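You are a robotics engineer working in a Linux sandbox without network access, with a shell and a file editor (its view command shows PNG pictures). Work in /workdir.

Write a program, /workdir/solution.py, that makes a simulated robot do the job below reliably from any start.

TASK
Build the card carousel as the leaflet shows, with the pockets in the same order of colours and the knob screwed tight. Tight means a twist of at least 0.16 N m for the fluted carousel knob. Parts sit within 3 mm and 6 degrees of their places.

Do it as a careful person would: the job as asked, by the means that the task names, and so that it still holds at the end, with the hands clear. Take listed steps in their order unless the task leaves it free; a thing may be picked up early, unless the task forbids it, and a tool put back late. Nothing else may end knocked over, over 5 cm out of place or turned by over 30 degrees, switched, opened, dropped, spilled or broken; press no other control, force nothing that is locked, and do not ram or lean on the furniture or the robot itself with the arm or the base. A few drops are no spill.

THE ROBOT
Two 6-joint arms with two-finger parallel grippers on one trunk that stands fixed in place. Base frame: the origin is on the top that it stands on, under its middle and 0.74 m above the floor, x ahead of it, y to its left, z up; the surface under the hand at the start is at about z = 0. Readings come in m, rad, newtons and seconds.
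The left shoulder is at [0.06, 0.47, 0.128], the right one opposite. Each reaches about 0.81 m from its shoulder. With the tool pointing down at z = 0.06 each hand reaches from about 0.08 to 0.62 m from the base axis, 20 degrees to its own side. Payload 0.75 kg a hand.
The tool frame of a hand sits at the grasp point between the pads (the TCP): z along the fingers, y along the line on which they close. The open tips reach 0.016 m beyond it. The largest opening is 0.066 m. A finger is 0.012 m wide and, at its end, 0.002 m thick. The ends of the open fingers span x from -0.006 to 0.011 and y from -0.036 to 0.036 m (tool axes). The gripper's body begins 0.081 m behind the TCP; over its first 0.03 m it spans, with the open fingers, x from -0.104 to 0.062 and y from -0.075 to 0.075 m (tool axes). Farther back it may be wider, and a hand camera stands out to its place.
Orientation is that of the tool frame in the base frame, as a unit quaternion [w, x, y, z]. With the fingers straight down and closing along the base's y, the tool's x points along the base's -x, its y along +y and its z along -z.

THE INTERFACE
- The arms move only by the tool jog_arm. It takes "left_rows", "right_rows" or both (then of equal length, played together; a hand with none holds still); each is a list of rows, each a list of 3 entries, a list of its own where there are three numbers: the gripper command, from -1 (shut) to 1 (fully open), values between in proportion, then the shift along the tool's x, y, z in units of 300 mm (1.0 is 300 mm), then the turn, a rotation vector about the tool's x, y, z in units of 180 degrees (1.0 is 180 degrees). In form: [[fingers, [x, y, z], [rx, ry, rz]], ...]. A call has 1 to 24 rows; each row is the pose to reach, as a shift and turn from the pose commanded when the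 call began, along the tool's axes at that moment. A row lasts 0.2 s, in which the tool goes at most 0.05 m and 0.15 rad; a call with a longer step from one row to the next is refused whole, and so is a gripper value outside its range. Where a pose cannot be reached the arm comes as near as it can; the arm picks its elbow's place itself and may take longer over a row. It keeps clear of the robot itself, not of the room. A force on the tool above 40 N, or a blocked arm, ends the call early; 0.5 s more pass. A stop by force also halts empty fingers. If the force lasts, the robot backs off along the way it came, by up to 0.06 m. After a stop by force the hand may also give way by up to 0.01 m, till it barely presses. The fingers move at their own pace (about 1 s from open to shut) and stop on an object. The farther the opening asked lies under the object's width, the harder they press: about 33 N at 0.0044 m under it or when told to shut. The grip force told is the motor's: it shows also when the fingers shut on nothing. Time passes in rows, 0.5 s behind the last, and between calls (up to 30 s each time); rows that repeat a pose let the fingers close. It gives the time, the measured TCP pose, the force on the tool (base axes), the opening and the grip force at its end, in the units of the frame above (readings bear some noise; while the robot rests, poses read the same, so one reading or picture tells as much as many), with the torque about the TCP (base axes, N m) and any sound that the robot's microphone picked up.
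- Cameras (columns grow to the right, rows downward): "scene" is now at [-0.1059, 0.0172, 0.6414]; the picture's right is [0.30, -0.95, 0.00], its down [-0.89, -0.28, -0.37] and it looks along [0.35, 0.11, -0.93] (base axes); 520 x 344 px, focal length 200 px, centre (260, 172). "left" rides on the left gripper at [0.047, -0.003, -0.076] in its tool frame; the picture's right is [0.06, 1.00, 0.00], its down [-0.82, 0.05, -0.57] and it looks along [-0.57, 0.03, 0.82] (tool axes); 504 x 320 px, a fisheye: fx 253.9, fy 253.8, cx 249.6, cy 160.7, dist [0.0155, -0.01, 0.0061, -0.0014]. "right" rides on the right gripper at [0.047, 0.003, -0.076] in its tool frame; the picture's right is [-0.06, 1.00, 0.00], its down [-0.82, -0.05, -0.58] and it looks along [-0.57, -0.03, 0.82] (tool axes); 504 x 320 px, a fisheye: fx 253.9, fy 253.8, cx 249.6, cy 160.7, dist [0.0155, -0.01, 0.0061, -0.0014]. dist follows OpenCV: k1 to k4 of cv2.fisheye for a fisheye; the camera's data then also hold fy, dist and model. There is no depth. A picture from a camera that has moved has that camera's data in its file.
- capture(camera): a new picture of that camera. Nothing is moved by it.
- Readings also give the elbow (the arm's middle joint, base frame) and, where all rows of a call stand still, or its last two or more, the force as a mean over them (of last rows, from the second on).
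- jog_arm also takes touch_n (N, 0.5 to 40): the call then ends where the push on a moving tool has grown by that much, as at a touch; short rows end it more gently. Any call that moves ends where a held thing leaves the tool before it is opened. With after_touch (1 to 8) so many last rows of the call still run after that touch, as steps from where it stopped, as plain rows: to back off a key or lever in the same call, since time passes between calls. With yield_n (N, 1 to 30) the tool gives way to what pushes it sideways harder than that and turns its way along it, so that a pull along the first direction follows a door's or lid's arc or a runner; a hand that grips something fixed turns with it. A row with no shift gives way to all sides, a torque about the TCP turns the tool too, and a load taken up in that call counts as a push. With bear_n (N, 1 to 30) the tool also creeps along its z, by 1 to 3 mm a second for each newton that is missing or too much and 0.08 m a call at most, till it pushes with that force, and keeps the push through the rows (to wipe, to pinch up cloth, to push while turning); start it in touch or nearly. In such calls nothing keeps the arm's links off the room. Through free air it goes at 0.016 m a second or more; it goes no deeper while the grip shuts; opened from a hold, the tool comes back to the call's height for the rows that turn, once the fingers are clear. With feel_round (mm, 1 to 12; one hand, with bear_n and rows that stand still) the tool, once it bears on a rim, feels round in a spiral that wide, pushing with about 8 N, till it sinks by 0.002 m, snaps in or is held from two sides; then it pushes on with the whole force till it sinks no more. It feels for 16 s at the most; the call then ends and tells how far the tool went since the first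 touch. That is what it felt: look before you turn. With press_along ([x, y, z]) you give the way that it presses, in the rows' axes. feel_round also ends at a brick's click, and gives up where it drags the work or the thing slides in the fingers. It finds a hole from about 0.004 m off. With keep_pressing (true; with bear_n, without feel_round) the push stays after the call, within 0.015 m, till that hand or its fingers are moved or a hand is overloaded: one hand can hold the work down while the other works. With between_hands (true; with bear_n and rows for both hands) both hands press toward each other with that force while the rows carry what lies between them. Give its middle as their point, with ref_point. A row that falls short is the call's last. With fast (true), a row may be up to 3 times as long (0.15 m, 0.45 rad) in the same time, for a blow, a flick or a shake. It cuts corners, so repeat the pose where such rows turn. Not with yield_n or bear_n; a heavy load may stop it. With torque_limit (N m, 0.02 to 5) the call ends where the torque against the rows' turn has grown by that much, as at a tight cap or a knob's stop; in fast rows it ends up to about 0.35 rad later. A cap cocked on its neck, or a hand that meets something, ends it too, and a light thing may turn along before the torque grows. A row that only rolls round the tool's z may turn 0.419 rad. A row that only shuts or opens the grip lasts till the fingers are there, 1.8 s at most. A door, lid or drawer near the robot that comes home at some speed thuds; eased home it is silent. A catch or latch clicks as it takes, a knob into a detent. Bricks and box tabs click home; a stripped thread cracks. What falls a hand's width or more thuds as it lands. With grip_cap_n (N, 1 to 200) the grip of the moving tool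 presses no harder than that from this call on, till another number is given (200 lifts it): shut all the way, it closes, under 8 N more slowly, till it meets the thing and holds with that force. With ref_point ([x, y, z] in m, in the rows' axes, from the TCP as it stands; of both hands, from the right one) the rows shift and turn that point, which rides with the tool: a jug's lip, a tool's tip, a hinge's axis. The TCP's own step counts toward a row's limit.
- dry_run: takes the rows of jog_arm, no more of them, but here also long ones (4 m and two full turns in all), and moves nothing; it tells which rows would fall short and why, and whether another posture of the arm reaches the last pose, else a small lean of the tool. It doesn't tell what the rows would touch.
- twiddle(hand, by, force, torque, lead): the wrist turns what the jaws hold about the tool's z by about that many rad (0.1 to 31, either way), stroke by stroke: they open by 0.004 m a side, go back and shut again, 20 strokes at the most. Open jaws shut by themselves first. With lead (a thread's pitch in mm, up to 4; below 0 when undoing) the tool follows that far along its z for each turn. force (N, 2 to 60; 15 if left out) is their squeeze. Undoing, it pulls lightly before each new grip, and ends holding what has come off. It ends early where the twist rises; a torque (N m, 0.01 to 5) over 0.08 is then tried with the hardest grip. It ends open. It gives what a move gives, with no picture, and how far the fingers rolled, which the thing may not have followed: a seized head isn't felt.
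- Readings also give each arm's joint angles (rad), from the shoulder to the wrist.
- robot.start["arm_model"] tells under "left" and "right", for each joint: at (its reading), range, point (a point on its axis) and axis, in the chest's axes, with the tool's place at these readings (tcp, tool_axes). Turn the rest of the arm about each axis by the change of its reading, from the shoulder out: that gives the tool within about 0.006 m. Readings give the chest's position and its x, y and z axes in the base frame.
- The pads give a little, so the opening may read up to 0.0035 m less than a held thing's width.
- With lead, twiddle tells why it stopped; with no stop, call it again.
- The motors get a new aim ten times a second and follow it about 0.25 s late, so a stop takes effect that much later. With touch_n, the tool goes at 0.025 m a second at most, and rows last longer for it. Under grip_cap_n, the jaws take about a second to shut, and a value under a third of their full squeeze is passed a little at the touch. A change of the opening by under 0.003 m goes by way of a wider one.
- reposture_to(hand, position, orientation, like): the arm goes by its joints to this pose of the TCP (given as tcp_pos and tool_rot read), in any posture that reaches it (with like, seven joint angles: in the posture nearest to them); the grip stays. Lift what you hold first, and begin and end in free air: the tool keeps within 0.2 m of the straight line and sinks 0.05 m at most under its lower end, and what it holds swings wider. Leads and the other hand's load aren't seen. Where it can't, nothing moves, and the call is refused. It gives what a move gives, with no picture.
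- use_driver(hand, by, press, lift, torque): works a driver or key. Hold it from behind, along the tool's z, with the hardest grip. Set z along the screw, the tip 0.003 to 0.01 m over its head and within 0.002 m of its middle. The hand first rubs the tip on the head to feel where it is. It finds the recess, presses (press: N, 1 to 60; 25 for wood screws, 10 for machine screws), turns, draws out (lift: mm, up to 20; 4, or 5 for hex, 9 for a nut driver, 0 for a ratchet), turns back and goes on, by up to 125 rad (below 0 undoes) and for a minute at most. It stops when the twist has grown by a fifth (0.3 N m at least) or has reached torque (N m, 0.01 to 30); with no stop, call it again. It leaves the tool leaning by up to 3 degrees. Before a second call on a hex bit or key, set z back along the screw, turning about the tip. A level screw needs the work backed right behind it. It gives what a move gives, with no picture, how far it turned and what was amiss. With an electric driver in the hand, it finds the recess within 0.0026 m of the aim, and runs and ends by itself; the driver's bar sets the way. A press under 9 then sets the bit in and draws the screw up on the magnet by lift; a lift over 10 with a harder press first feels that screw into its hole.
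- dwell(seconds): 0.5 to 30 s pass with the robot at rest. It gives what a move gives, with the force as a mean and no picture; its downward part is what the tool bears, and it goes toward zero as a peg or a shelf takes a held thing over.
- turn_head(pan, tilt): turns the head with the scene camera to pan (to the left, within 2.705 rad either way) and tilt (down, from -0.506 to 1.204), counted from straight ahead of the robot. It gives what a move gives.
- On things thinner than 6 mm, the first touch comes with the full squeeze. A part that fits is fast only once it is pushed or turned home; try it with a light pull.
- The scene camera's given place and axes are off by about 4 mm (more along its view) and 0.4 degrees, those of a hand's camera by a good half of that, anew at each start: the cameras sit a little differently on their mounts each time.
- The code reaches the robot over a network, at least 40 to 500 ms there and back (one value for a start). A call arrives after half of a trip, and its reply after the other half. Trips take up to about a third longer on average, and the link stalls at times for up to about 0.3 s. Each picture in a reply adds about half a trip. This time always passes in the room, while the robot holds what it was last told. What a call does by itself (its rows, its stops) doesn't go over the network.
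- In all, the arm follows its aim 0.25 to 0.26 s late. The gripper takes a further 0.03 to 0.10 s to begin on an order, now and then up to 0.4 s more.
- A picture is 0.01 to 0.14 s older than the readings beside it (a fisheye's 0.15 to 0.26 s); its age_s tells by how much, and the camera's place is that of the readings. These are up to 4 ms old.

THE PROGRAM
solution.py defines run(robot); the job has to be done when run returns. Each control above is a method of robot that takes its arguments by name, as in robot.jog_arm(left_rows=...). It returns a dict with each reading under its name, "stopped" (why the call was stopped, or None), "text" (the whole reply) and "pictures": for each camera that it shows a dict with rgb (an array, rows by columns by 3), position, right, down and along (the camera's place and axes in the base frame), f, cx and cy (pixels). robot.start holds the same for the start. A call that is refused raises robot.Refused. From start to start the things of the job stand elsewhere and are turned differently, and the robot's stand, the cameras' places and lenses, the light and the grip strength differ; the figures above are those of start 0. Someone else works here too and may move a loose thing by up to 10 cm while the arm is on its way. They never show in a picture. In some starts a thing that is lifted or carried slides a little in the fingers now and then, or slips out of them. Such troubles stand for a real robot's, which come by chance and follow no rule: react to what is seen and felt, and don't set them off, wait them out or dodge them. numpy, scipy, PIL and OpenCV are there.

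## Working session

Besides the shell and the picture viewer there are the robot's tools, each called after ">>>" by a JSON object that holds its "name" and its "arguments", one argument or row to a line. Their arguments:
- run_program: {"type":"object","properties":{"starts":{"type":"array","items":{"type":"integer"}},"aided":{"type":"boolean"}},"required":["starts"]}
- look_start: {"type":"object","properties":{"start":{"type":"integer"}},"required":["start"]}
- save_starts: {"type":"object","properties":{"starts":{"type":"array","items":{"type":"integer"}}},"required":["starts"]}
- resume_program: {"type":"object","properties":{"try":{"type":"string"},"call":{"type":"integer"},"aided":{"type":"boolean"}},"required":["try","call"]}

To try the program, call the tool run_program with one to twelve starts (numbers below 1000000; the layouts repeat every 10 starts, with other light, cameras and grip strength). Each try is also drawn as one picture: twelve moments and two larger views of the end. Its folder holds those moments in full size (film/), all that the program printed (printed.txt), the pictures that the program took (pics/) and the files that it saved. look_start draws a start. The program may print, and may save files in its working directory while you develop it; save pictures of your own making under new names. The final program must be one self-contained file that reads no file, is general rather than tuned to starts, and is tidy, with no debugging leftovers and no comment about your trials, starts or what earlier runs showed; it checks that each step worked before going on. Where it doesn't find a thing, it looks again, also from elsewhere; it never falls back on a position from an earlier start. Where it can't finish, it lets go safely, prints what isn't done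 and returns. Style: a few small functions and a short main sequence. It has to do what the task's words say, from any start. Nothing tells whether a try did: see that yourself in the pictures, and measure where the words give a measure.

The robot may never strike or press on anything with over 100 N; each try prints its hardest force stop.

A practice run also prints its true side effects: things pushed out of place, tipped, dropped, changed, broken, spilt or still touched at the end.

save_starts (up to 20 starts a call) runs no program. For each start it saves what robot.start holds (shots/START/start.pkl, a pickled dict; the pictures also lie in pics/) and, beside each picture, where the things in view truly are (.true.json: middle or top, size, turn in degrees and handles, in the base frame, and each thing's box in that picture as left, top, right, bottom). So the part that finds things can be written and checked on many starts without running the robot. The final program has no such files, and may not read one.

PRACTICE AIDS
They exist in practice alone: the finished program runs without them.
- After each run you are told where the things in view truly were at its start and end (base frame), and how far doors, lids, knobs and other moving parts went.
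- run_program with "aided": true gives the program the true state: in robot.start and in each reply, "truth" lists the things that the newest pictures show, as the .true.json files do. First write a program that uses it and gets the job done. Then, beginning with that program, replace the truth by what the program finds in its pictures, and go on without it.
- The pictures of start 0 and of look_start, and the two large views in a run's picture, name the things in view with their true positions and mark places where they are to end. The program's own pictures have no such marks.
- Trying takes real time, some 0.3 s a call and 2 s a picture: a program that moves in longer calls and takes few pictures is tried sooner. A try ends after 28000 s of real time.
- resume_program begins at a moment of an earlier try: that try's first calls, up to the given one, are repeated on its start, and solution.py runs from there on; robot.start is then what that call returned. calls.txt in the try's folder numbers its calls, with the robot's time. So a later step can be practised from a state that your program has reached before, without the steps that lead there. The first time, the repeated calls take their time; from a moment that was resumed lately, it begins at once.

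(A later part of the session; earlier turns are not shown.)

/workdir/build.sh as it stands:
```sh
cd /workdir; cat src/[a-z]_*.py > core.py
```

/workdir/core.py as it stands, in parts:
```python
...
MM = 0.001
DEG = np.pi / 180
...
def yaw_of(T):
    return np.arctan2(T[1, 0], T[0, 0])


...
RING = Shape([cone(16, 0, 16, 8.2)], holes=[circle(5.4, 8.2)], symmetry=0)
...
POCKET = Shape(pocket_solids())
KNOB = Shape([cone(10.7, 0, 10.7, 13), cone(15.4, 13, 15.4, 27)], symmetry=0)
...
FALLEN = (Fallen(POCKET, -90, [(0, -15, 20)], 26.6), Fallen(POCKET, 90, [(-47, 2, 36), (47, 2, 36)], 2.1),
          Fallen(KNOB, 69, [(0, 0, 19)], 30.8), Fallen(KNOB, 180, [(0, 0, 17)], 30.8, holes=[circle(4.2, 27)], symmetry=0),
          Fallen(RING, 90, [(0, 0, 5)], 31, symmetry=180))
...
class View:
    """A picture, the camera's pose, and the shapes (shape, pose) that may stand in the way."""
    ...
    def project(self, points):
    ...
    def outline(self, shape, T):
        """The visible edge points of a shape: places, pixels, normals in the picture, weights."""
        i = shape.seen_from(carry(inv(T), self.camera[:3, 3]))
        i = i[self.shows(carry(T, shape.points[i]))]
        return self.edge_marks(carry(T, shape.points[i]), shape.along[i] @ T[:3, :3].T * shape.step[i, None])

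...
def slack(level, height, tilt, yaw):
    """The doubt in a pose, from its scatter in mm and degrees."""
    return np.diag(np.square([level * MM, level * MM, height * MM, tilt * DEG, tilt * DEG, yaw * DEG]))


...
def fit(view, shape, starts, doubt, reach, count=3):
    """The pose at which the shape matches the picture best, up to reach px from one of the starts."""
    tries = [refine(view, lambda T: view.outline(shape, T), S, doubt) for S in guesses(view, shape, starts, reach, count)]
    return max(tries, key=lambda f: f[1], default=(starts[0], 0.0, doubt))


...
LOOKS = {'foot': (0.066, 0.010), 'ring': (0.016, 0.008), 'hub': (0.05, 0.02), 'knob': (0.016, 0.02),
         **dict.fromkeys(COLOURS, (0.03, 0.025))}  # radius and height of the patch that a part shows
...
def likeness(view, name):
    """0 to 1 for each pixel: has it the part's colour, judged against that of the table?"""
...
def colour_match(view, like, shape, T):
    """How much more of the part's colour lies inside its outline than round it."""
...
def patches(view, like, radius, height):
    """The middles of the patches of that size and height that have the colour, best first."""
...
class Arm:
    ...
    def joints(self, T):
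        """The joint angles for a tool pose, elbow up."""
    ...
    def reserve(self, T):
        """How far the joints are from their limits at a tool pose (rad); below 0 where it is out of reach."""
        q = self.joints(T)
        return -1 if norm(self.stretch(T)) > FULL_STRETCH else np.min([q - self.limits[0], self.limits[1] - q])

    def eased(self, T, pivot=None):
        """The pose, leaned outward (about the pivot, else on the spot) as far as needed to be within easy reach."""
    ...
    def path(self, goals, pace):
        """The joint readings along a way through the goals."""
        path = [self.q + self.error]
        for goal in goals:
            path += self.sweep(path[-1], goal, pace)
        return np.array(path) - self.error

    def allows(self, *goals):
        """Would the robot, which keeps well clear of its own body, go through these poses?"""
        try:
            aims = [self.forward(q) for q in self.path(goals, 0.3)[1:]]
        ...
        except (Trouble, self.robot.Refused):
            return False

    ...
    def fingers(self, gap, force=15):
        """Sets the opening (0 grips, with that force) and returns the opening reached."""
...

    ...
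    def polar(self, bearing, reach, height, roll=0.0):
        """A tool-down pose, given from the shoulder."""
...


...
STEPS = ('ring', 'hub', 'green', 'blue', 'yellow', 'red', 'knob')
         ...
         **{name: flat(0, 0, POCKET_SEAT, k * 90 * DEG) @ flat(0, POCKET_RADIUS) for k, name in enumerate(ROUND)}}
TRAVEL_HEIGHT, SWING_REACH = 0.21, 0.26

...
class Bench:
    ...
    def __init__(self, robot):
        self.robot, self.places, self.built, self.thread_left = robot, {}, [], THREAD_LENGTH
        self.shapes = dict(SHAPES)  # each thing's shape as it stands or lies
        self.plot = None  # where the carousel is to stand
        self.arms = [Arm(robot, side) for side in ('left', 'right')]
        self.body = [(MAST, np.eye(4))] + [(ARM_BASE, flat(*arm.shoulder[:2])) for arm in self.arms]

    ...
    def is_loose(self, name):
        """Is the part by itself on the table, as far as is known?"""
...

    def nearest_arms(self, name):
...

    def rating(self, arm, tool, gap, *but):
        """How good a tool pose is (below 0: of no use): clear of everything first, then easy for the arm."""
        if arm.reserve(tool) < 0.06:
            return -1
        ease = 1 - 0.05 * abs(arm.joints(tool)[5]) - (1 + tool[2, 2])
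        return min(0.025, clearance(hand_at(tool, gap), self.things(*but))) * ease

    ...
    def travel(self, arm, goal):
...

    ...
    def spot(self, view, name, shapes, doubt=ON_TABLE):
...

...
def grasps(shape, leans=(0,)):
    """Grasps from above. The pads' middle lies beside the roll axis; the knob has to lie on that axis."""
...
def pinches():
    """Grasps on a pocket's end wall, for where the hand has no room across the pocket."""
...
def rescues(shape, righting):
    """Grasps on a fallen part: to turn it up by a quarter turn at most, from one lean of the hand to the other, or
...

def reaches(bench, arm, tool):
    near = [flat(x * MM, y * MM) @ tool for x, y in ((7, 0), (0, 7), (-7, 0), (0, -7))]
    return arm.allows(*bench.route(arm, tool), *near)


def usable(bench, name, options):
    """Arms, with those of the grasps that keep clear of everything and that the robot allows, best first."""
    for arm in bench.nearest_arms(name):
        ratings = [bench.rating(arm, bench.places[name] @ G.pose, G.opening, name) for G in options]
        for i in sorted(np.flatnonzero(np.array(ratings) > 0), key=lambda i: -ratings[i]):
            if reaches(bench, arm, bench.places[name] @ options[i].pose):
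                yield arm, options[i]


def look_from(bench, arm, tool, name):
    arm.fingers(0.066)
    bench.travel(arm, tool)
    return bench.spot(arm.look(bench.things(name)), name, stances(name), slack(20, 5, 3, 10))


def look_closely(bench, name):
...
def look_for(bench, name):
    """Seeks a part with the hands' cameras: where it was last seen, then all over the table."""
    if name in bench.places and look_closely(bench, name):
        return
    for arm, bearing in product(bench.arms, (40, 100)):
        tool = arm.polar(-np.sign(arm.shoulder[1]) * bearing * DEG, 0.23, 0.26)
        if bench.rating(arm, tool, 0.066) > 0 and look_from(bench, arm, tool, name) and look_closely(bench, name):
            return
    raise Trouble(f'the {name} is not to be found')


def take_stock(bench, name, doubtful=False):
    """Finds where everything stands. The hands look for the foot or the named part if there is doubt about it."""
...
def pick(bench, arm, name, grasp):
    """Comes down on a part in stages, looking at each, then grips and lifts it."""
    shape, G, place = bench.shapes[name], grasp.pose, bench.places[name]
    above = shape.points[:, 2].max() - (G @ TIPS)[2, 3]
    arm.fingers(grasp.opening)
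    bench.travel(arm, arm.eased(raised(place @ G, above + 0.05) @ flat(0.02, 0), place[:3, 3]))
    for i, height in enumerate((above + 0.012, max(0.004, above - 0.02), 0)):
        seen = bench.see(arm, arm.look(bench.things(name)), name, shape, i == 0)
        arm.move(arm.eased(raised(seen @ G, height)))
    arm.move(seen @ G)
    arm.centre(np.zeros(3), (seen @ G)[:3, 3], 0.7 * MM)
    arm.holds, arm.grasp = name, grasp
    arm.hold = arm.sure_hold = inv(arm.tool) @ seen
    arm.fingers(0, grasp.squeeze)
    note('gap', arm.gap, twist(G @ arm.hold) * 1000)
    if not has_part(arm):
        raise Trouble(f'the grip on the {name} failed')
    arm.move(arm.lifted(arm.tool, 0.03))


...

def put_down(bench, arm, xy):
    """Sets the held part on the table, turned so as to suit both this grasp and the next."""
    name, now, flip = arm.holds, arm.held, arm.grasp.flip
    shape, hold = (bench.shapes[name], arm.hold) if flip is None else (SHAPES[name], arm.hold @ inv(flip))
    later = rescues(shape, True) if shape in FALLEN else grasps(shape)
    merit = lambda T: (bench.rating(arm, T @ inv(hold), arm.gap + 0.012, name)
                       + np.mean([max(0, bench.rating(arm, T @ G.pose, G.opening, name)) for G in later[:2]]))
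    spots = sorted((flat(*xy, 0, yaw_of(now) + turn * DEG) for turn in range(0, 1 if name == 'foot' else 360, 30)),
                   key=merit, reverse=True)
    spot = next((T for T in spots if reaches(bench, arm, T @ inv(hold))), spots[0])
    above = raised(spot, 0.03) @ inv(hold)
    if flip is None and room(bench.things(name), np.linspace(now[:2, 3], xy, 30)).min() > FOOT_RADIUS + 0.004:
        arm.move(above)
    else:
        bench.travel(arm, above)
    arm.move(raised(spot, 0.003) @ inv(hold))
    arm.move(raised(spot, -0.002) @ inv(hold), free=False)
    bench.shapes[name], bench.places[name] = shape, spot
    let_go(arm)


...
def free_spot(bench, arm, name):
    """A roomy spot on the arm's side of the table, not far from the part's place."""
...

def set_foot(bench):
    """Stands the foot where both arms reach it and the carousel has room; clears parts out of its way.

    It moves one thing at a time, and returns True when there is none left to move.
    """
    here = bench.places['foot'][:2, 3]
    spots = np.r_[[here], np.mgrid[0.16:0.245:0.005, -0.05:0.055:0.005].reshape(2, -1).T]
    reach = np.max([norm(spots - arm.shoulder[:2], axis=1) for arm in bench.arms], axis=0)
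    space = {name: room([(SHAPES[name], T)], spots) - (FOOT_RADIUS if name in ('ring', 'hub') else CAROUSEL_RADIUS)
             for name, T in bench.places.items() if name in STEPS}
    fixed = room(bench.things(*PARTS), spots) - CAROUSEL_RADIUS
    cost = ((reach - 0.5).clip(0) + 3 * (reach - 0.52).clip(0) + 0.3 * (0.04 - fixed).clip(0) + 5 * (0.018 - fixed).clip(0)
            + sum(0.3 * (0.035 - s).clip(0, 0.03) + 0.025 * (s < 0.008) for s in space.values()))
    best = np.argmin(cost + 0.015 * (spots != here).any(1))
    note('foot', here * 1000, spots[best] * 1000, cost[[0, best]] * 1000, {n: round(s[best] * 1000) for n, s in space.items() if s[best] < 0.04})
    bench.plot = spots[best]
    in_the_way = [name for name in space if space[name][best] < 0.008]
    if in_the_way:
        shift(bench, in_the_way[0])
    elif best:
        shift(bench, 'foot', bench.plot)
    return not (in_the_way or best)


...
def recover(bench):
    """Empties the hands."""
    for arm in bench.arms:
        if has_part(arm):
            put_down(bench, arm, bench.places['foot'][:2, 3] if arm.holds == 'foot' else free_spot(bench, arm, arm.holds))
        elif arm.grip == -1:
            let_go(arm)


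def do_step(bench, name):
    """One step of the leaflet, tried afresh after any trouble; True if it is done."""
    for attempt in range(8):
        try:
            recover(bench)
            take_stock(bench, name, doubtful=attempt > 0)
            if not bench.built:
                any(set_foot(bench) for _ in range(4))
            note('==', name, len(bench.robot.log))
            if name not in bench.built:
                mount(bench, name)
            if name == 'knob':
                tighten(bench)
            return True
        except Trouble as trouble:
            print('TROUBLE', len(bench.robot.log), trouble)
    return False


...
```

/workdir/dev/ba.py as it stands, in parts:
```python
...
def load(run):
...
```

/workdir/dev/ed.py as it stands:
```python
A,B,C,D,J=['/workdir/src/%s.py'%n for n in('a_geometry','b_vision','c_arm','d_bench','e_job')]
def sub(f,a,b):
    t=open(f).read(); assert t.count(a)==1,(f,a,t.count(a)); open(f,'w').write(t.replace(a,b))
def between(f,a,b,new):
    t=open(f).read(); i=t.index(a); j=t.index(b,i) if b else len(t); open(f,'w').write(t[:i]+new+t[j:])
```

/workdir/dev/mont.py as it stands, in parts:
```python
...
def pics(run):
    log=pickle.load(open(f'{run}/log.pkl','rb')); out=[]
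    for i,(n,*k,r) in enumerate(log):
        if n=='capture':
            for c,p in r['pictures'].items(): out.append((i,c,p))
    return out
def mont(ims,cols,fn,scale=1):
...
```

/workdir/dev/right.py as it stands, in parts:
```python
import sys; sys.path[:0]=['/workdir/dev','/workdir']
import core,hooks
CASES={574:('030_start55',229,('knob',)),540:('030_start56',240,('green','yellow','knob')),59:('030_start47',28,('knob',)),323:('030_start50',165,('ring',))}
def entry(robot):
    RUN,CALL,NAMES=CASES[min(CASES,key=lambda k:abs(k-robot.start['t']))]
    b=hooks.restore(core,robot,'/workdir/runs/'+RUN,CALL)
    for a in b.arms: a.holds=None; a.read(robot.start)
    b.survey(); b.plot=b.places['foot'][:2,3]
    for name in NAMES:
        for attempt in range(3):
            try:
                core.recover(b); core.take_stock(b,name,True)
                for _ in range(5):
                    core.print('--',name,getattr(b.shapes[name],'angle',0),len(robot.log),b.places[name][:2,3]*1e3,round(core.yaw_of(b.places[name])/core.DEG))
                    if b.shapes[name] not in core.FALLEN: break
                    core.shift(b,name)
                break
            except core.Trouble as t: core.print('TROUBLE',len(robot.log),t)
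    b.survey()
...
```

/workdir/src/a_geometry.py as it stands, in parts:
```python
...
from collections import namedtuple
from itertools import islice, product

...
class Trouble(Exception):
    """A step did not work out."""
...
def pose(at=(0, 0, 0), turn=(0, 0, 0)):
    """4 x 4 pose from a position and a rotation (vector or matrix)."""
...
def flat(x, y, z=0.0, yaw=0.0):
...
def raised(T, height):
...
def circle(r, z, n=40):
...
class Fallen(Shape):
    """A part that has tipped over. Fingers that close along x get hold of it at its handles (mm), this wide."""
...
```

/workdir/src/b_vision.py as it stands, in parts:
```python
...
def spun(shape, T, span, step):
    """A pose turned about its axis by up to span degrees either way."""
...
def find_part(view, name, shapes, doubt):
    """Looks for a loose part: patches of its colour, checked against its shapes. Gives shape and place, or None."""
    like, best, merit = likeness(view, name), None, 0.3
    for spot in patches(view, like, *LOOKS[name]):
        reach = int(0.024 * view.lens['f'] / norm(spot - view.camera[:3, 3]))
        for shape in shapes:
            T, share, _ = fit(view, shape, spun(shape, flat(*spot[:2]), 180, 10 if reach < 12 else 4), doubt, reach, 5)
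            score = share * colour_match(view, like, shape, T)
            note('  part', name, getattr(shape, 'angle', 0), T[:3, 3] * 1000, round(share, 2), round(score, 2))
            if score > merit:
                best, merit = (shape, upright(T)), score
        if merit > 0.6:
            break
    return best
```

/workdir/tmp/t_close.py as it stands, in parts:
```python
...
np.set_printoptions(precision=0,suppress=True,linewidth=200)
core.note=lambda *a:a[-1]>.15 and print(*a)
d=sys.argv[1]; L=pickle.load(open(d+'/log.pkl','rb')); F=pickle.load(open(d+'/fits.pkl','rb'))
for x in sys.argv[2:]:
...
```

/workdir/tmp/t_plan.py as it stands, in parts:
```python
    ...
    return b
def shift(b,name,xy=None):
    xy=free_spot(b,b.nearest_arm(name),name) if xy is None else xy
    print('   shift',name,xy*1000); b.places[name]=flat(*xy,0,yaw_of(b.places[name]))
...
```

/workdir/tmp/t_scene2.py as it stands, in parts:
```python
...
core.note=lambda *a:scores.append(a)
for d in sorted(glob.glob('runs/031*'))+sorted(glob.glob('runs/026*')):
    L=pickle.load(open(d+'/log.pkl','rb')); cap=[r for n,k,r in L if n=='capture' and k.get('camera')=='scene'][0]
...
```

View /workdir/tmp/m.png

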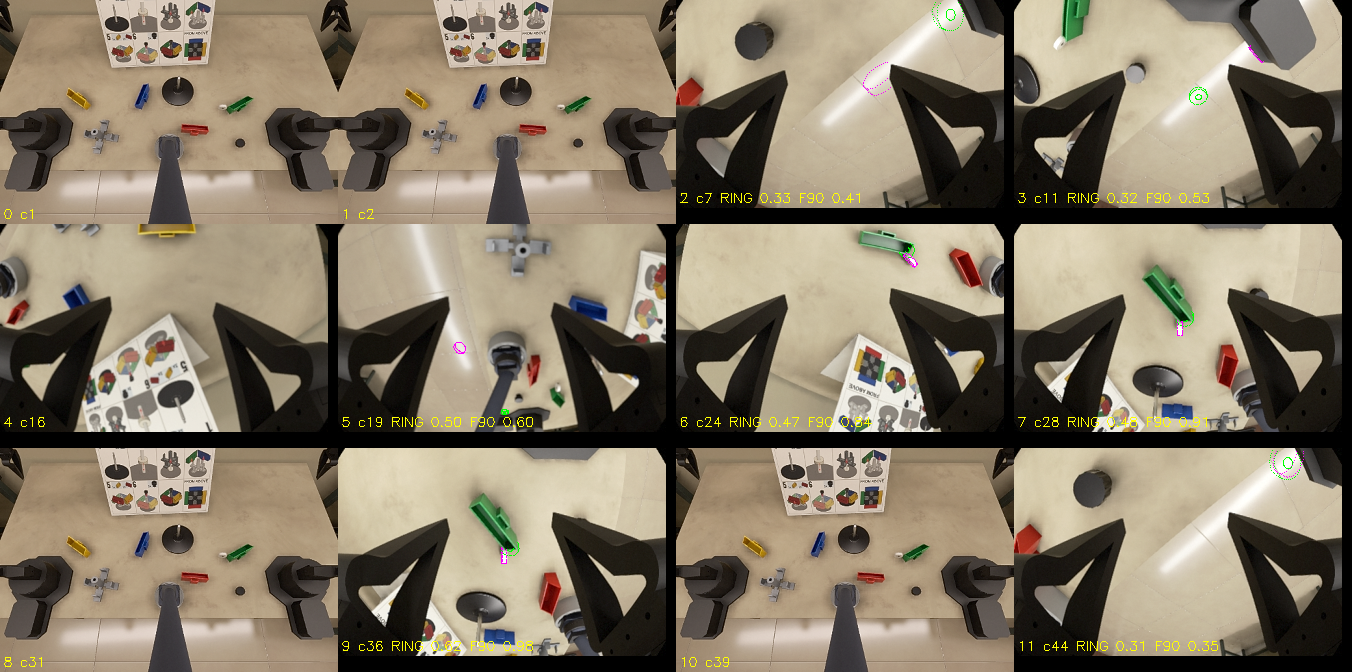

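```bash
cd /workdir; cat > tmp/e6.py <<'E'
from ed import *
sub(J,'''    for arm, bearing in product(bench.arms, (40, 100)):
        tool = arm.polar(-np.sign(arm.shoulder[1]) * bearing * DEG, 0.23, 0.26)
''','''    for arm, bearing, lean in product(bench.arms, (40, 100), (0, -25)):
        tool = arm.polar(-np.sign(arm.shoulder[1]) * bearing * DEG, 0.24, 0.27) @ pose(turn=(0, lean * DEG, 0))
''')
between(J,"def reaches(","def look_from",'''def reaches(bench, arm, tool):
    route, near = bench.route(arm, tool), [flat(x * MM, y * MM) @ tool for x, y in ((7, 0), (0, 7), (-7, 0), (0, -7))]
    return min(arm.reserve(T) for T in route[-2:]) > LEAST_RESERVE and arm.allows(*route, *near)


def usable(bench, name, options, least=0.0):
    """Arms, with those of the grasps that keep clear of everything and that the robot allows.

    The best come first, but those that have been tried in vain come later.
    """
    tools = [bench.places[name] @ G.pose for G in options]
    tries = [sum(norm(tool - T) < 0.4 for T in bench.tried) for tool in tools]
    for arm in bench.nearest_arms(name):
        ratings = np.array([bench.rating(arm, tool, G.opening, name) for tool, G in zip(tools, options)])
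        for i in sorted(np.flatnonzero(ratings > least), key=lambda i: -ratings[i] * 0.6 ** tries[i]):
            if reaches(bench, arm, tools[i]):
                yield arm, options[i]


''')
sub(J,"    arm.fingers(grasp.opening)\n    bench.travel(arm, arm.eased(raised(place","    bench.tried.append(place @ G)\n    arm.fingers(grasp.opening)\n    bench.travel(arm, arm.eased(raised(place")
sub(J,"def do_step(bench, name):\n    \"\"\"One step of the leaflet, tried afresh after any trouble; True if it is done.\"\"\"\n","def do_step(bench, name):\n    \"\"\"One step of the leaflet, tried afresh after any trouble; True if it is done.\"\"\"\n    bench.tried = []\n")
sub(D,"        self.plot = None  # where the carousel is to stand\n","        self.plot = None  # where the carousel is to stand\n        self.tried = []  # the tool's poses at the grasps of this step\n")
sub(D,'''        if arm.reserve(tool) < 0.06:
            return -1
        ease = 1 - 0.05 * abs(arm.joints(tool)[5]) - (1 + tool[2, 2])
''','''        reserve = arm.reserve(tool)
        if reserve < LEAST_RESERVE:
            return -1
        ease = min(1, 0.4 + 2 * reserve) - 0.05 * abs(arm.joints(tool)[5]) - (1 + tool[2, 2])
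''')
sub(D,"TRAVEL_HEIGHT, SWING_REACH = 0.21, 0.26","TRAVEL_HEIGHT, SWING_REACH, LEAST_RESERVE = 0.21, 0.26, 0.1")
between(J,"def shift(","def set_foot",'''def holds_on(bench, name):
    """Arms and grasps to move a part with, the most fitting first. The hand may lean to get at it."""
    shape = bench.shapes[name]
    if shape in FALLEN:
        return chain(usable(bench, name, rescues(shape, True), 0.008), usable(bench, name, rescues(shape, False)))
    return chain(usable(bench, name, grasps(shape, (0, 15, -15, 30, -30))),
                 usable(bench, name, pinches() * (shape is POCKET)))


def shift(bench, name):
    """Stands a part in a better place, and up if it has fallen; if no hand can get at it, one of its neighbours."""
    doubtful = bench.shapes[name] in FALLEN
    others = sorted((n for n in STEPS if n != name and n in bench.places and bench.is_loose(n)),
                    key=lambda n: norm((bench.places[n] - bench.places[name])[:2, 3]))
    for mover in [name] + others[:1]:
        for arm, grasp in holds_on(bench, mover):
            pick(bench, arm, mover, grasp)
            put_down(bench, arm)
            return take_stock(bench, name, doubtful)
    raise Trouble(f'the {name} cannot be got at')


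''')
sub(A,"import islice, product","import chain, islice, product")
sub(J,"def put_down(bench, arm, xy):","def put_down(bench, arm):")
sub(J,'"""Sets the held part on the table, turned so as to suit both this grasp and the next."""','"""Sets the held part on a free spot of the table, turned so as to suit both this grasp and the next."""')
sub(J,"    name, now, flip = arm.holds, arm.held, arm.grasp.flip\n","    name, now, flip = arm.holds, arm.held, arm.grasp.flip\n    xy = bench.plot if name == 'foot' else free_spot(bench, arm, name)\n")
sub(J,"shift(bench, 'foot', bench.plot)","shift(bench, 'foot')")
sub(J,"put_down(bench, arm, bench.places['foot'][:2, 3] if arm.holds == 'foot' else free_spot(bench, arm, arm.holds))","put_down(bench, arm)")
E
PYTHONPATH=dev python tmp/e6.py; sh build.sh; sed -i 's/^def shift(b,name,xy=None):/def shift(b,name):/; s/xy=free_spot(b,b.nearest_arm(name),name) if xy is None else xy/xy=b.plot if name=="foot" else free_spot(b,b.nearest_arms(name)[0],name)/' tmp/t_plan.py; sed -i 's/^import core$/import core; core.note=lambda *a:None/' tmp/t_plan.py; python tmp/t_plan.py; sed -i 's/for _ in range(5):/for _ in range(6):/' dev/right.py; cp dev/right.py solution.py
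```

```text
   shift foot [185. -15.]
0 rin:r 7/25 hub:l 24/25 gre:r 24/22 blu:l 4/22 yel:l 23/19 red:r 9/22 kno:r 25/25 0.5s
   shift foot [180.  15.]
1 rin:l 10/25 hub:r 25/25 gre:l 24/24 blu:r 20/22 yel:r 25/20 red:l 20/21 kno:l 23/25 0.5s
   shift foot [235.   0.]
2 rin:r 18/25 hub:l 24/25 gre:r 12/24 blu:l 12/22 yel:l 25/24 red:r 24/22 kno:r 25/25 0.5s
   shift foot [180.  15.]
3 rin:r 25/25 hub:l 25/25 gre:r 4/24 blu:l 22/22 yel:l 24/19 red:r 12/22 kno:r 17/25 0.7s
   shift yellow [240. 170.]
   shift foot [180. -15.]
4 rin:l 7/25 hub:l 25/25 gre:r 25/24 blu:l 24/21 yel:l 15/19 red:r 9/19 kno:r 25/25 0.6s
5 rin:r 13/25 hub:l 23/25 gre:r 9/22 blu:l 14/21 yel:l 25/18 red:r 24/18 kno:r 3/25 0.5s
   shift foot [180.  15.]
6 rin:r 19/25 hub:l 25/25 gre:r 23/24 blu:l 24/22 yel:l 24/24 red:r 14/19 kno:r 25/25 0.5s
7 rin:r 25/25 hub:l 25/25 gre:r 25/24 blu:l 17/21 yel:l 25/19 red:r 16/19 kno:r 16/25 0.5s
   shift foot [180. -15.]
8 rin:l 25/25 hub:r 25/25 gre:l 24/24 blu:r 25/21 yel:r 25/23 red:l 14/20 kno:l 24/25 0.5s
   shift hub [130. 210.]
   shift foot [180.  15.]
9 rin:r 25/25 hub:l 25/25 gre:r 25/22 blu:r 9/23 yel:l 24/19 red:r 24/22 kno:r 25/25 0.5s
```

>>> {"name": "resume_program", "arguments": {
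  "try": "030_start55",
  "call": 229
}}

```text
start 55: the program ran to its end; ended at 848 s after 96 calls; force stops 0; side effects: none; picture: runs/038_start55/film.png
truly, at the start (base frame, m): carousel foot middle [0.21, 0.004, 0.057], turned -179.0 degrees; white thrust ring middle [0.242, -0.209, 0.004], turned 31.0 degrees; grey carousel hub middle [0.006, 0.154, 0.035], turned 143.0 degrees; red card pocket middle [0.098, -0.263, 0.025], turned -155.0 degrees; yellow card pocket middle [0.232, 0.374, 0.025], turned -24.0 degrees; blue card pocket middle [0.176, 0.174, 0.025], turned -107.0 degrees; green card pocket middle [0.155, -0.139, 0.025], turned 146.0 degrees; fluted carousel knob middle [0.036, -0.096, 0.014], turned -9.0 degrees
truly, at the end (base frame, m): carousel foot middle [0.21, 0.004, 0.057], turned -179.0 degrees; white thrust ring middle [0.251, -0.247, 0.004], turned 44.0 degrees; grey carousel hub middle [-0.027, 0.177, 0.035], turned 142.0 degrees; red card pocket middle [0.085, -0.291, 0.025], turned -155.0 degrees; yellow card pocket middle [0.251, 0.391, 0.025], turned -29.0 degrees; blue card pocket middle [0.131, 0.188, 0.017], turned -107.0 degrees; green card pocket middle [0.17, -0.117, 0.017], turned 147.0 degrees; fluted carousel knob middle [0.088, -0.165, 0.016], turned 119.0 degrees; leaflet middle [0.429, -0.102, 0.133], turned -89.0 degrees
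-- knob 180 8 [ 91.8 -16. ] 0
-- knob 180 38 [  92.4 -167.3] 1
-- knob 69 78 [  95.1 -169.5] -3
TROUBLE 86 the knob is not where it was
-- knob 0 94 [  87.5 -178.2] -1
```

>>> {"name": "resume_program", "arguments": {
  "try": "030_start50",
  "call": 165
}}

```text
start 50: the program ran to its end; ended at 478 s after 73 calls; force stops 0; side effects: none; picture: runs/039_start50/film.png
truly, at the start (base frame, m): carousel foot middle [0.239, -0.035, 0.057], turned -19.0 degrees; white thrust ring middle [0.168, -0.173, 0.004], turned 40.0 degrees; grey carousel hub middle [0.053, 0.266, 0.035], turned 79.0 degrees; red card pocket middle [0.066, -0.099, 0.025], turned 84.0 degrees; yellow card pocket middle [0.196, 0.356, 0.025], turned -125.0 degrees; blue card pocket middle [0.204, 0.102, 0.025], turned 163.0 degrees; green card pocket middle [0.17, -0.274, 0.025], turned 120.0 degrees; fluted carousel knob middle [0.048, -0.229, 0.014], turned 28.0 degrees; leaflet middle [0.46, 0.045, 0.133], turned -87.0 degrees
truly, at the end (base frame, m): carousel foot middle [0.239, -0.035, 0.057], turned -19.0 degrees; white thrust ring middle [0.162, -0.217, 0.004], turned 49.0 degrees; grey carousel hub middle [0.049, 0.252, 0.035], turned 82.0 degrees; red card pocket middle [0.069, -0.093, 0.025], turned 85.0 degrees; yellow card pocket middle [0.196, 0.356, 0.025], turned -125.0 degrees; blue card pocket middle [0.206, 0.103, 0.025], turned 163.0 degrees; green card pocket middle [0.204, -0.313, 0.025], turned 89.0 degrees; fluted carousel knob middle [0.021, -0.254, 0.014], turned 28.0 degrees
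-- ring 90 8 [ 159.6 -207.4] 80
-- ring 90 40 [ 153.1 -202.8] 82
-- ring 0 71 [ 153.1 -212.5] 0
```

```bash
cd /workdir; grep -E "part knob|^--|TROU|gap" runs/038_start55/notes.txt | cut -c1-80 | tail -22; python dev/show.py runs/038_start55 c77,83,85,93 2 3 150,20,350,150 x; cp tmp/m.png tmp/m1.png;  python dev/show.py runs/038_start55 c77,83,85,93 2 3 150,20,350,150; python -c "
import cv2,numpy as np; cv2.imwrite('tmp/m.png',np.vstack([cv2.imread('tmp/m1.png'),cv2.imread('tmp/m.png')]))"
```

```text
  part knob 0 [171.  -70.8  -0.2] 0.37 0.0
  part knob 69 [232.4  -8.9   0.5] 0.39 0.11
  part knob 180 [168.9 -76.9   0.1] 0.39 -0.06
  part knob 0 [ 101.7 -287.1   -0.3] 0.26 -0.0
  part knob 69 [  97.8 -289.     0.5] 0.39 -0.01
  part knob 180 [  98.4 -300.2   -0.4] 0.24 -0.06
  part knob 0 [ 28.1 -35.1   0. ] 0.33 0.04
  part knob 69 [ 28.6 -30.2   0.2] 0.45 0.03
  part knob 180 [ 33.2 -39.6  -0. ] 0.32 0.12
  part knob 0 [ 160.9 -128.6   -0.1] 0.29 -0.04
  part knob 69 [ 169.3 -173.5    0.3] 0.37 0.04
  part knob 180 [ 157.1 -131.6   -0. ] 0.25 0.01
  part knob 0 [ 28.9 310.8  -0.9] 0.43 0.08
  part knob 69 [  1.5 324.5   1.6] 0.5 0.16
  part knob 180 [ 45.5 297.9   1.1] 0.47 0.08
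-- knob 0 94 [  87.5 -178.2] -1
  part knob 0 [  88.9 -157.8   -0. ] 0.77 0.59
  part knob 0 [247.   28.1  -0. ] 0.41 0.18
  part knob 0 [ -1.7 155.9  -0. ] 0.74 0.2
  part knob 0 [250.7 -51.7  -0. ] 0.42 -0.01
  part knob 0 [171.8 -30.9  -0. ] 0.51 0.19
  part knob 0 [161.1  37.6   0. ] 0.52 0.13
20 pictures
20 pictures
```

View /workdir/tmp/m.png

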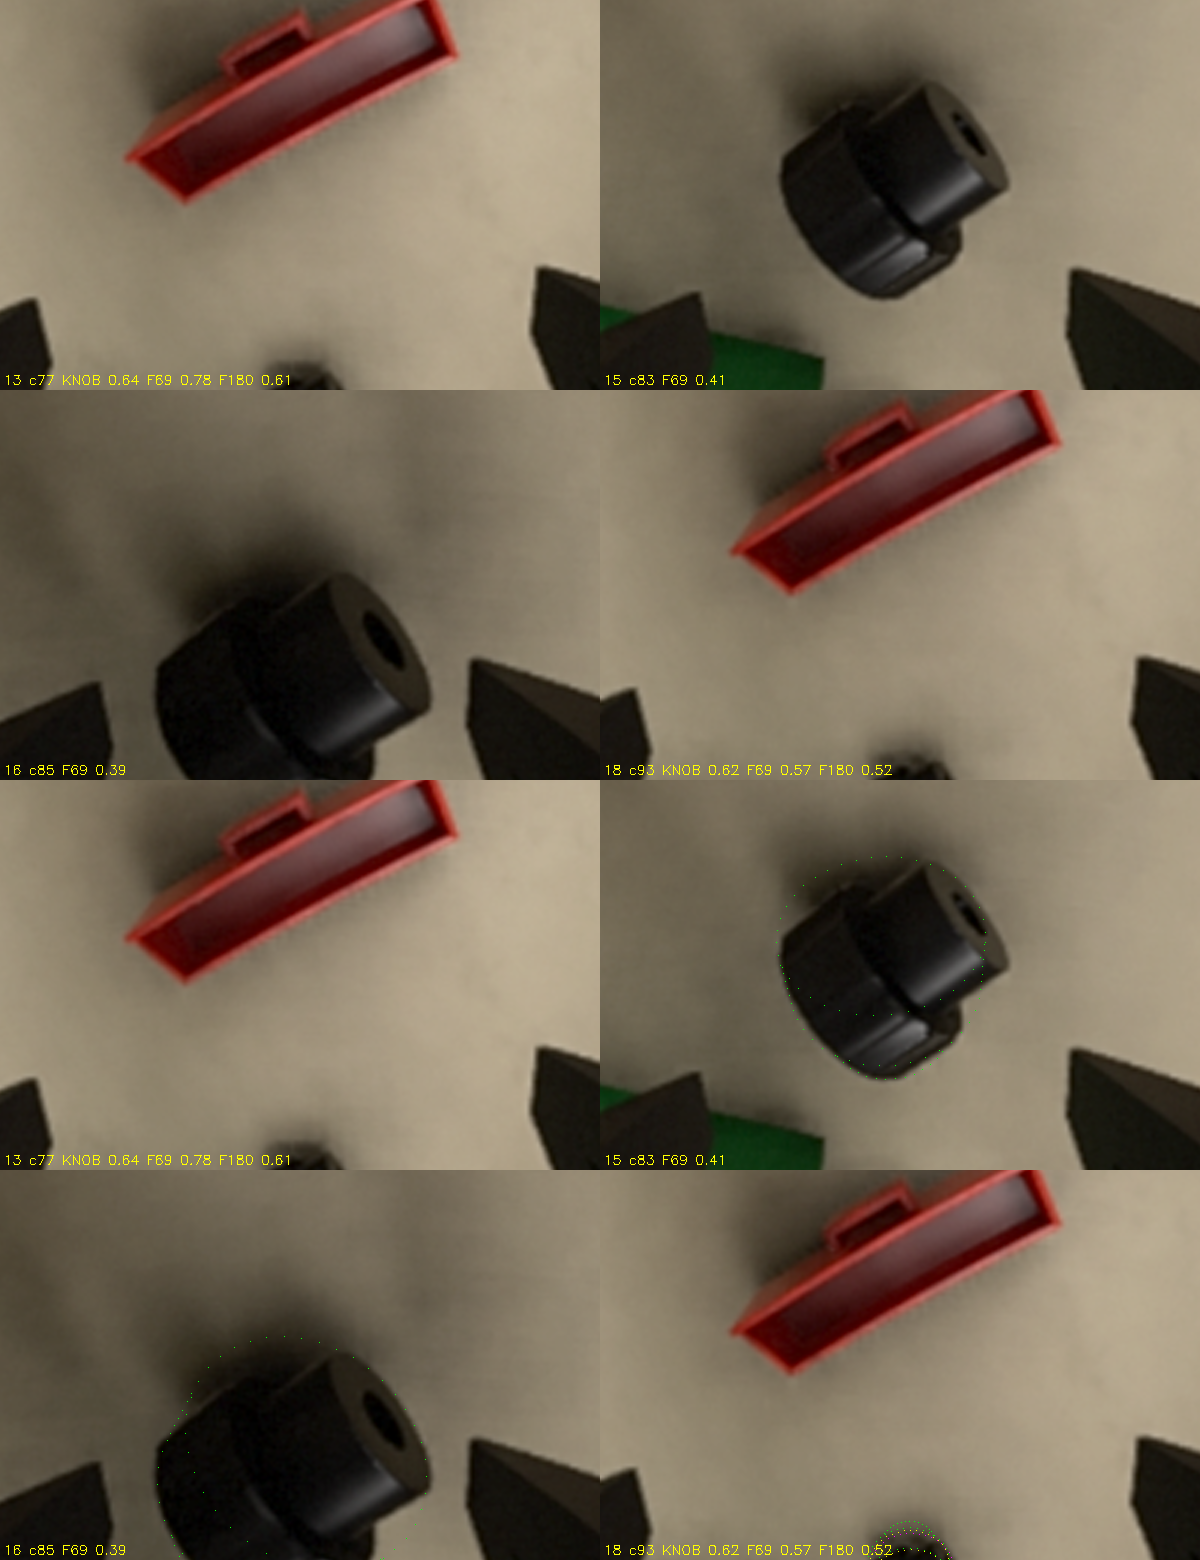

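```bash
cd /workdir; cat > tmp/e7.py <<'E'
from ed import *
between(A,"          Fallen(KNOB, 69","LEAFLET = ","""          Fallen(KNOB, 69, [(0, 0, 19)], 30.8), Fallen(KNOB, 90, [(0, 0, 19)], 30.8),
          Fallen(KNOB, 180, [(0, 0, 17)], 30.8, holes=[circle(4.2, 27)], symmetry=0),
          Fallen(RING, 90, [(0, 0, 5)], 31, symmetry=180))
""")
E
PYTHONPATH=dev python tmp/e7.py; sh build.sh; sed -i 's/a\[-1\]>.15/a[-1]>.25/' tmp/t_close.py; python tmp/t_close.py runs/038_start55 77:knob 93:knob 7:knob 37:knob; python tmp/t_close.py runs/036_start47 7:knob 38:knob;  python tmp/t_close.py runs/035_start56 108:knob
```

```text
  part knob 0 [  95. -177.   -1.] 0.57 0.4
  part knob 69 [  95. -170.    1.] 0.61 0.43
  part knob 90 [  95. -173.    1.] 0.55 0.42
  part knob 180 [  96. -172.    2.] 0.54 0.36
77:knob -> (69, array([  95., -170.])) 7.4s
  part knob 0 [  88. -178.   -2.] 0.62 0.43
  part knob 69 [  87. -170.    1.] 0.57 0.41
  part knob 90 [  87. -170.   -2.] 0.55 0.39
  part knob 180 [  88. -171.    1.] 0.52 0.36
93:knob -> (0, array([  88., -178.])) 6.0s
  part knob 0 [ 91. -23.  -0.] 0.64 0.48
  part knob 69 [ 92. -16.  -0.] 0.7 0.55
  part knob 90 [ 92. -17.  -1.] 0.66 0.51
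  part knob 180 [ 92. -16.   1.] 0.8 0.58
  part knob 180 [-55. 260.  -0.] 0.54 0.29
7:knob -> (180, array([ 92., -16.])) 5.4s
  part knob 0 [  92. -172.   -3.] 0.61 0.37
  part knob 69 [  92. -165.   -6.] 0.56 0.34
  part knob 90 [  92. -168.   -5.] 0.49 0.3
  part knob 180 [  92. -167.   -1.] 0.78 0.48
37:knob -> (180, array([  92., -167.])) 13.9s
  part knob 69 [  84. -181.    1.] 0.83 0.35
7:knob -> (69, array([  84., -181.])) 9.6s
  part knob 0 [ 118. -211.    3.] 0.9 0.56
  part knob 69 [ 119. -204.    3.] 0.54 0.32
  part knob 90 [ 118. -207.   -2.] 0.48 0.29
38:knob -> (0, array([ 118., -211.])) 7.6s
  part knob 0 [  96. -372.   -2.] 0.63 0.27
  part knob 69 [  89. -364.   -2.] 0.64 0.38
  part knob 90 [  89. -365.   -1.] 0.7 0.48
  part knob 180 [  88. -364.   -1.] 0.87 0.57
108:knob -> (180, array([  88., -364.])) 5.6s
```

```bash
cd /workdir; cat > tmp/t_k.py <<'E'
import sys,pickle,time; sys.path[:0]=['.','dev']
import core
from core import *
from mont import mont
np.set_printoptions(precision=0,suppress=True,linewidth=200)
d='runs/038_start55'; L=pickle.load(open(d+'/log.pkl','rb')); F=pickle.load(open(d+'/fits.pkl','rb')); ims=[]
for c in (77,93):
    f=[f for f in F if f['call']==c][0]; v=View([p for n,p in L[c][2]['pictures'].items()][0],f['camera']); v.screens=[(getattr(core,n),P) for n,P in f['screens'] if n in('FINGER','MAST')]
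    like=likeness(v,'knob'); spot=patches(v,like,*LOOKS['knob'])[0]; print(spot*1e3); u=v.project(spot).astype(int)
    crop=lambda im:cv2.resize(im[u[1]-45:u[1]+45,u[0]-45:u[0]+45],None,fx=4,fy=4,interpolation=cv2.INTER_CUBIC)
    ims.append(crop((like[...,None]*np.ones(3)*255).astype('u1')))
    for sh in FALLEN[2:4]:
        R=[(fit(v,sh,[flat(*spot[:2],0,y*DEG)],slack(20,5,3,10),20,3)) for y in range(0,360,15)]
        print(sh.angle,[(round(yaw_of(T)/DEG),round(s*100),round(100*colour_match(v,like,sh,T))) for T,s,_ in R])
        T=max(R,key=lambda r:r[1])[0]; im=crop((255*(v.lens['rgb'][:,:,::-1]/255.)**.6).astype('u1'))
        for q in v.outline(sh,T)[1]: cv2.circle(im,tuple(((q-u+45.5)*4).astype(int).tolist()),1,(0,255,0),-1)
        ims.append(im)
mont(ims,3,'tmp/m.png')
E
python tmp/t_k.py
```

```text
[  96. -180.   20.]
69 [(2, 61, 77), (15, 51, 74), (30, 56, 65), (40, 45, 59), (64, 47, 73), (75, 58, 68), (98, 55, 69), (108, 60, 63), (111, 57, 64), (131, 44, 59), (148, 43, 63), (163, 37, 59), (-176, 39, 68), (-168, 46, 46), (-150, 54, 60), (-139, 46, 59), (-119, 39, 60), (-106, 41, 62), (-90, 42, 60), (-73, 53, 47), (-51, 45, 64), (-40, 45, 68), (-28, 49, 72), (-8, 58, 74)]
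90 [(0, 55, 77), (15, 47, 67), (25, 44, 51), (42, 47, 51), (61, 36, 58), (80, 50, 51), (90, 38, 33), (116, 71, 70), (119, 74, 72), (133, 40, 68), (151, 39, 62), (163, 47, 68), (178, 47, 61), (-166, 44, 74), (-153, 36, 77), (-137, 37, 71), (-122, 37, 57), (-103, 43, 57), (-89, 48, 48), (-71, 52, 58), (-62, 55, 38), (-51, 46, 40), (-29, 51, 67), (-16, 42, 67)]
[  88. -180.   20.]
69 [(-1, 59, 74), (13, 54, 72), (33, 51, 70), (41, 52, 61), (62, 45, 74), (76, 54, 71), (100, 58, 69), (104, 63, 69), (118, 54, 51), (136, 40, 59), (147, 41, 61), (162, 37, 55), (-179, 36, 49), (-165, 46, 53), (-149, 55, 61), (-137, 46, 64), (-120, 44, 64), (-105, 41, 62), (-87, 39, 61), (-77, 41, 46), (-58, 42, 62), (-40, 43, 66), (-28, 49, 74), (-7, 50, 75)]
90 [(0, 59, 75), (16, 47, 56), (33, 46, 50), (48, 43, 70), (58, 37, 58), (77, 36, 57), (93, 52, 51), (101, 57, 64), (120, 78, 72), (124, 62, 74), (151, 39, 59), (162, 43, 68), (-179, 56, 55), (-166, 47, 71), (-152, 44, 77), (-142, 42, 71), (-120, 39, 51), (-108, 41, 56), (-90, 47, 55), (-71, 54, 58), (-60, 60, 68), (-53, 47, 68), (-27, 50, 69), (-12, 50, 66)]
```

View /workdir/tmp/m.png

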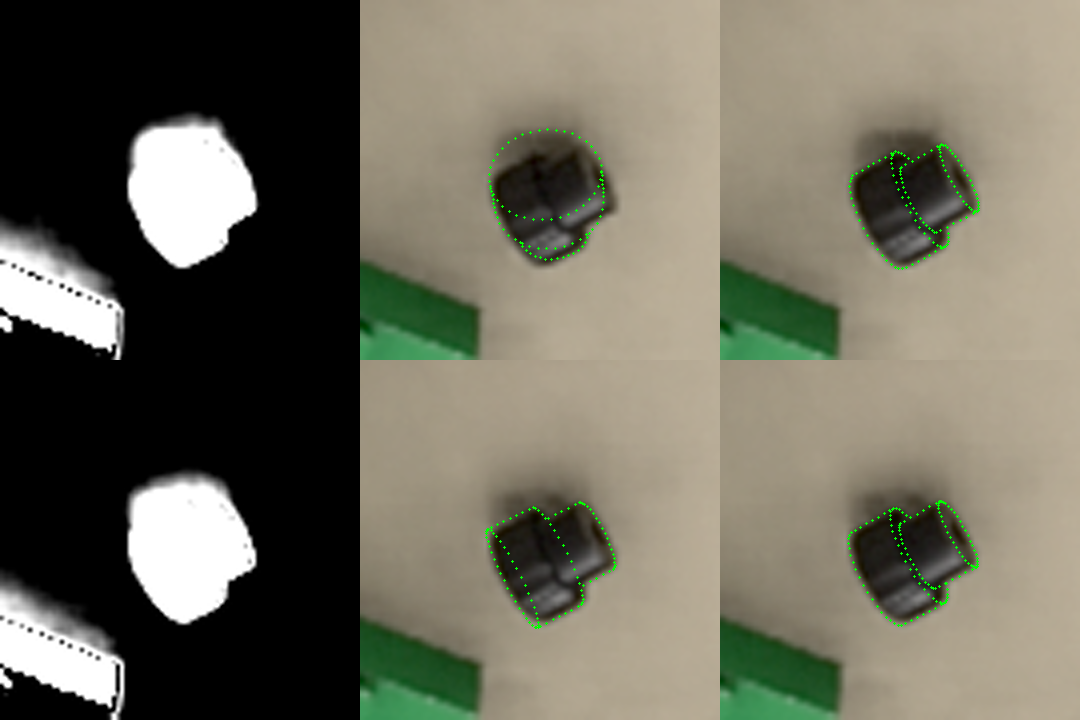

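```bash
cd /workdir; cat > tmp/e8.py <<'E'
from ed import *
between(B,"        for shape in shapes:\n            T, share","            score = share","""        for shape in shapes:
            starts = spun(shape, flat(*spot[:2]), 180, 10 if reach < 12 else 5)
            tries = [fit(view, shape, starts[i:i + 10], doubt, reach, 4) for i in range(0, len(starts), 10)]
            T, share, _ = max(tries, key=lambda f: f[1])
""")
sub(B,"if merit > 0.6:","if merit > 0.5:")
E
PYTHONPATH=dev python tmp/e8.py; sh build.sh; python tmp/t_close.py runs/038_start55 77:knob 93:knob 7:knob 37:knob; python tmp/t_close.py runs/036_start47 7:knob 38:knob;  python tmp/t_close.py runs/033_start55 106:blue 6:green; sed -i "s/sorted(glob.glob('runs\/031\*'))+sorted(glob.glob('runs\/026\*'))/sorted(glob.glob('runs\/031*'))/" tmp/t_scene2.py; python tmp/t_scene2.py
```

```text
  part knob 0 [  95. -177.   -1.] 0.57 0.4
  part knob 69 [  93. -171.    1.] 0.62 0.42
  part knob 90 [  92. -169.   -4.] 0.74 0.53
  part knob 180 [  96. -172.    2.] 0.54 0.36
77:knob -> (90, array([  92., -169.])) 1.9s
  part knob 0 [  88. -178.   -2.] 0.62 0.43
  part knob 69 [  86. -172.    0.] 0.67 0.45
  part knob 90 [  84. -170.   -4.] 0.79 0.57
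  part knob 180 [  88. -171.    1.] 0.52 0.36
93:knob -> (90, array([  84., -170.])) 2.0s
  part knob 0 [ 91. -23.  -0.] 0.64 0.48
  part knob 69 [ 91. -16.  -0.] 0.71 0.56
  part knob 90 [ 92. -17.  -1.] 0.65 0.5
  part knob 180 [ 92. -16.   1.] 0.8 0.58
7:knob -> (180, array([ 92., -16.])) 2.0s
  part knob 0 [  92. -172.   -3.] 0.61 0.37
  part knob 69 [  93. -165.   -4.] 0.53 0.33
  part knob 90 [  92. -167.   -5.] 0.48 0.28
  part knob 180 [  92. -167.   -1.] 0.78 0.48
37:knob -> (180, array([  92., -167.])) 13.6s
  part knob 69 [  84. -181.    1.] 0.85 0.36
7:knob -> (69, array([  84., -181.])) 11.7s
  part knob 0 [ 118. -211.    3.] 0.9 0.56
  part knob 69 [ 116. -203.   -1.] 0.53 0.32
  part knob 90 [ 117. -208.   -1.] 0.49 0.29
38:knob -> (0, array([ 118., -211.])) 2.8s
  part blue 0 [126. 179.   1.] 0.79 0.72
106:blue -> (0, array([126., 179.])) 7.4s
  part green -90 [ 173. -117.    0.] 0.94 0.9
6:green -> (-90, array([ 173., -117.])) 7.2s
031_start30 [] [] maxdiff 0.0 foo 0.79 red 0.84 yel 0.77 gre 0.68 blu 0.71 hub 0.76 rin 0.60 kno 0.82 8.8s
031_start31 [] [] maxdiff 0.0 foo 0.94 red 0.83 yel 0.90 gre 0.80 blu 0.92 hub 0.73 rin 0.63 kno 0.71 8.6s
031_start32 [] [] maxdiff 0.1 foo 0.85 red 0.80 yel 0.84 gre 0.67 blu 0.87 hub 0.72 rin 0.52 kno 0.86 8.8s
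031_start33 [] [] maxdiff 0.0 foo 0.86 red 0.78 yel 0.70 gre 0.63 blu 0.77 hub 0.65 rin 0.56 kno 0.89 6.9s
031_start34 [] [] maxdiff 0.0 foo 0.92 red 0.89 yel 0.76 gre 0.70 blu 0.89 hub 0.76 rin 0.66 kno 0.81 8.8s
031_start35 [] [] maxdiff 0.0 foo 0.87 red 0.80 yel 0.83 gre 0.71 blu 0.80 hub 0.68 rin 0.57 kno 0.89 8.2s
031_start36 [] [] maxdiff 0.0 foo 0.79 red 0.71 yel 0.85 gre 0.62 blu 0.69 hub 0.70 rin 0.58 kno 0.84 7.3s
031_start37 [] [] maxdiff 0.0 foo 0.82 red 0.78 yel 0.81 gre 0.72 blu 0.89 hub 0.78 rin 0.57 kno 0.78 8.1s
031_start38 [] [] maxdiff 0.6 foo 0.93 red 0.78 yel 0.72 gre 0.51 blu 0.69 hub 0.71 rin 0.70 kno 0.58 7.3s
031_start39 [] [] maxdiff 0.0 foo 0.89 red 0.78 yel 0.77 gre 0.74 blu 0.87 hub 0.74 rin 0.47 kno 0.72 8.1s
```

>>> {"name": "resume_program", "arguments": {
  "try": "030_start55",
  "call": 229
}}

```text
start 55: the program ran to its end; ended at 1137 s after 172 calls; force stops 0; side effects: none; picture: runs/040_start55/film.png
truly, at the start (base frame, m): carousel foot middle [0.21, 0.004, 0.057], turned -179.0 degrees; white thrust ring middle [0.242, -0.209, 0.004], turned 31.0 degrees; grey carousel hub middle [0.006, 0.154, 0.035], turned 143.0 degrees; red card pocket middle [0.098, -0.263, 0.025], turned -155.0 degrees; yellow card pocket middle [0.232, 0.374, 0.025], turned -24.0 degrees; blue card pocket middle [0.176, 0.174, 0.025], turned -107.0 degrees; green card pocket middle [0.155, -0.139, 0.025], turned 146.0 degrees; fluted carousel knob middle [0.036, -0.096, 0.014], turned -9.0 degrees
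truly, at the end (base frame, m): carousel foot middle [0.21, 0.004, 0.057], turned -179.0 degrees; white thrust ring middle [0.251, -0.247, 0.004], turned 44.0 degrees; grey carousel hub middle [-0.027, 0.177, 0.035], turned 142.0 degrees; red card pocket middle [0.085, -0.291, 0.025], turned -155.0 degrees; yellow card pocket middle [0.251, 0.391, 0.025], turned -29.0 degrees; blue card pocket middle [0.131, 0.188, 0.017], turned -107.0 degrees; green card pocket middle [0.17, -0.117, 0.017], turned 147.0 degrees; fluted carousel knob middle [0.084, -0.169, 0.014], turned 172.0 degrees; leaflet middle [0.429, -0.102, 0.133], turned -89.0 degrees
-- knob 180 8 [ 91.9 -16.1] 0
-- knob 180 38 [  91.5 -169. ] 1
-- knob 90 74 [  91.6 -166.8] 121
-- knob 90 106 [  92.8 -169.1] 62
-- knob 90 139 [  89.4 -167.2] -118
-- knob 0 170 [  90. -170.] -2
```

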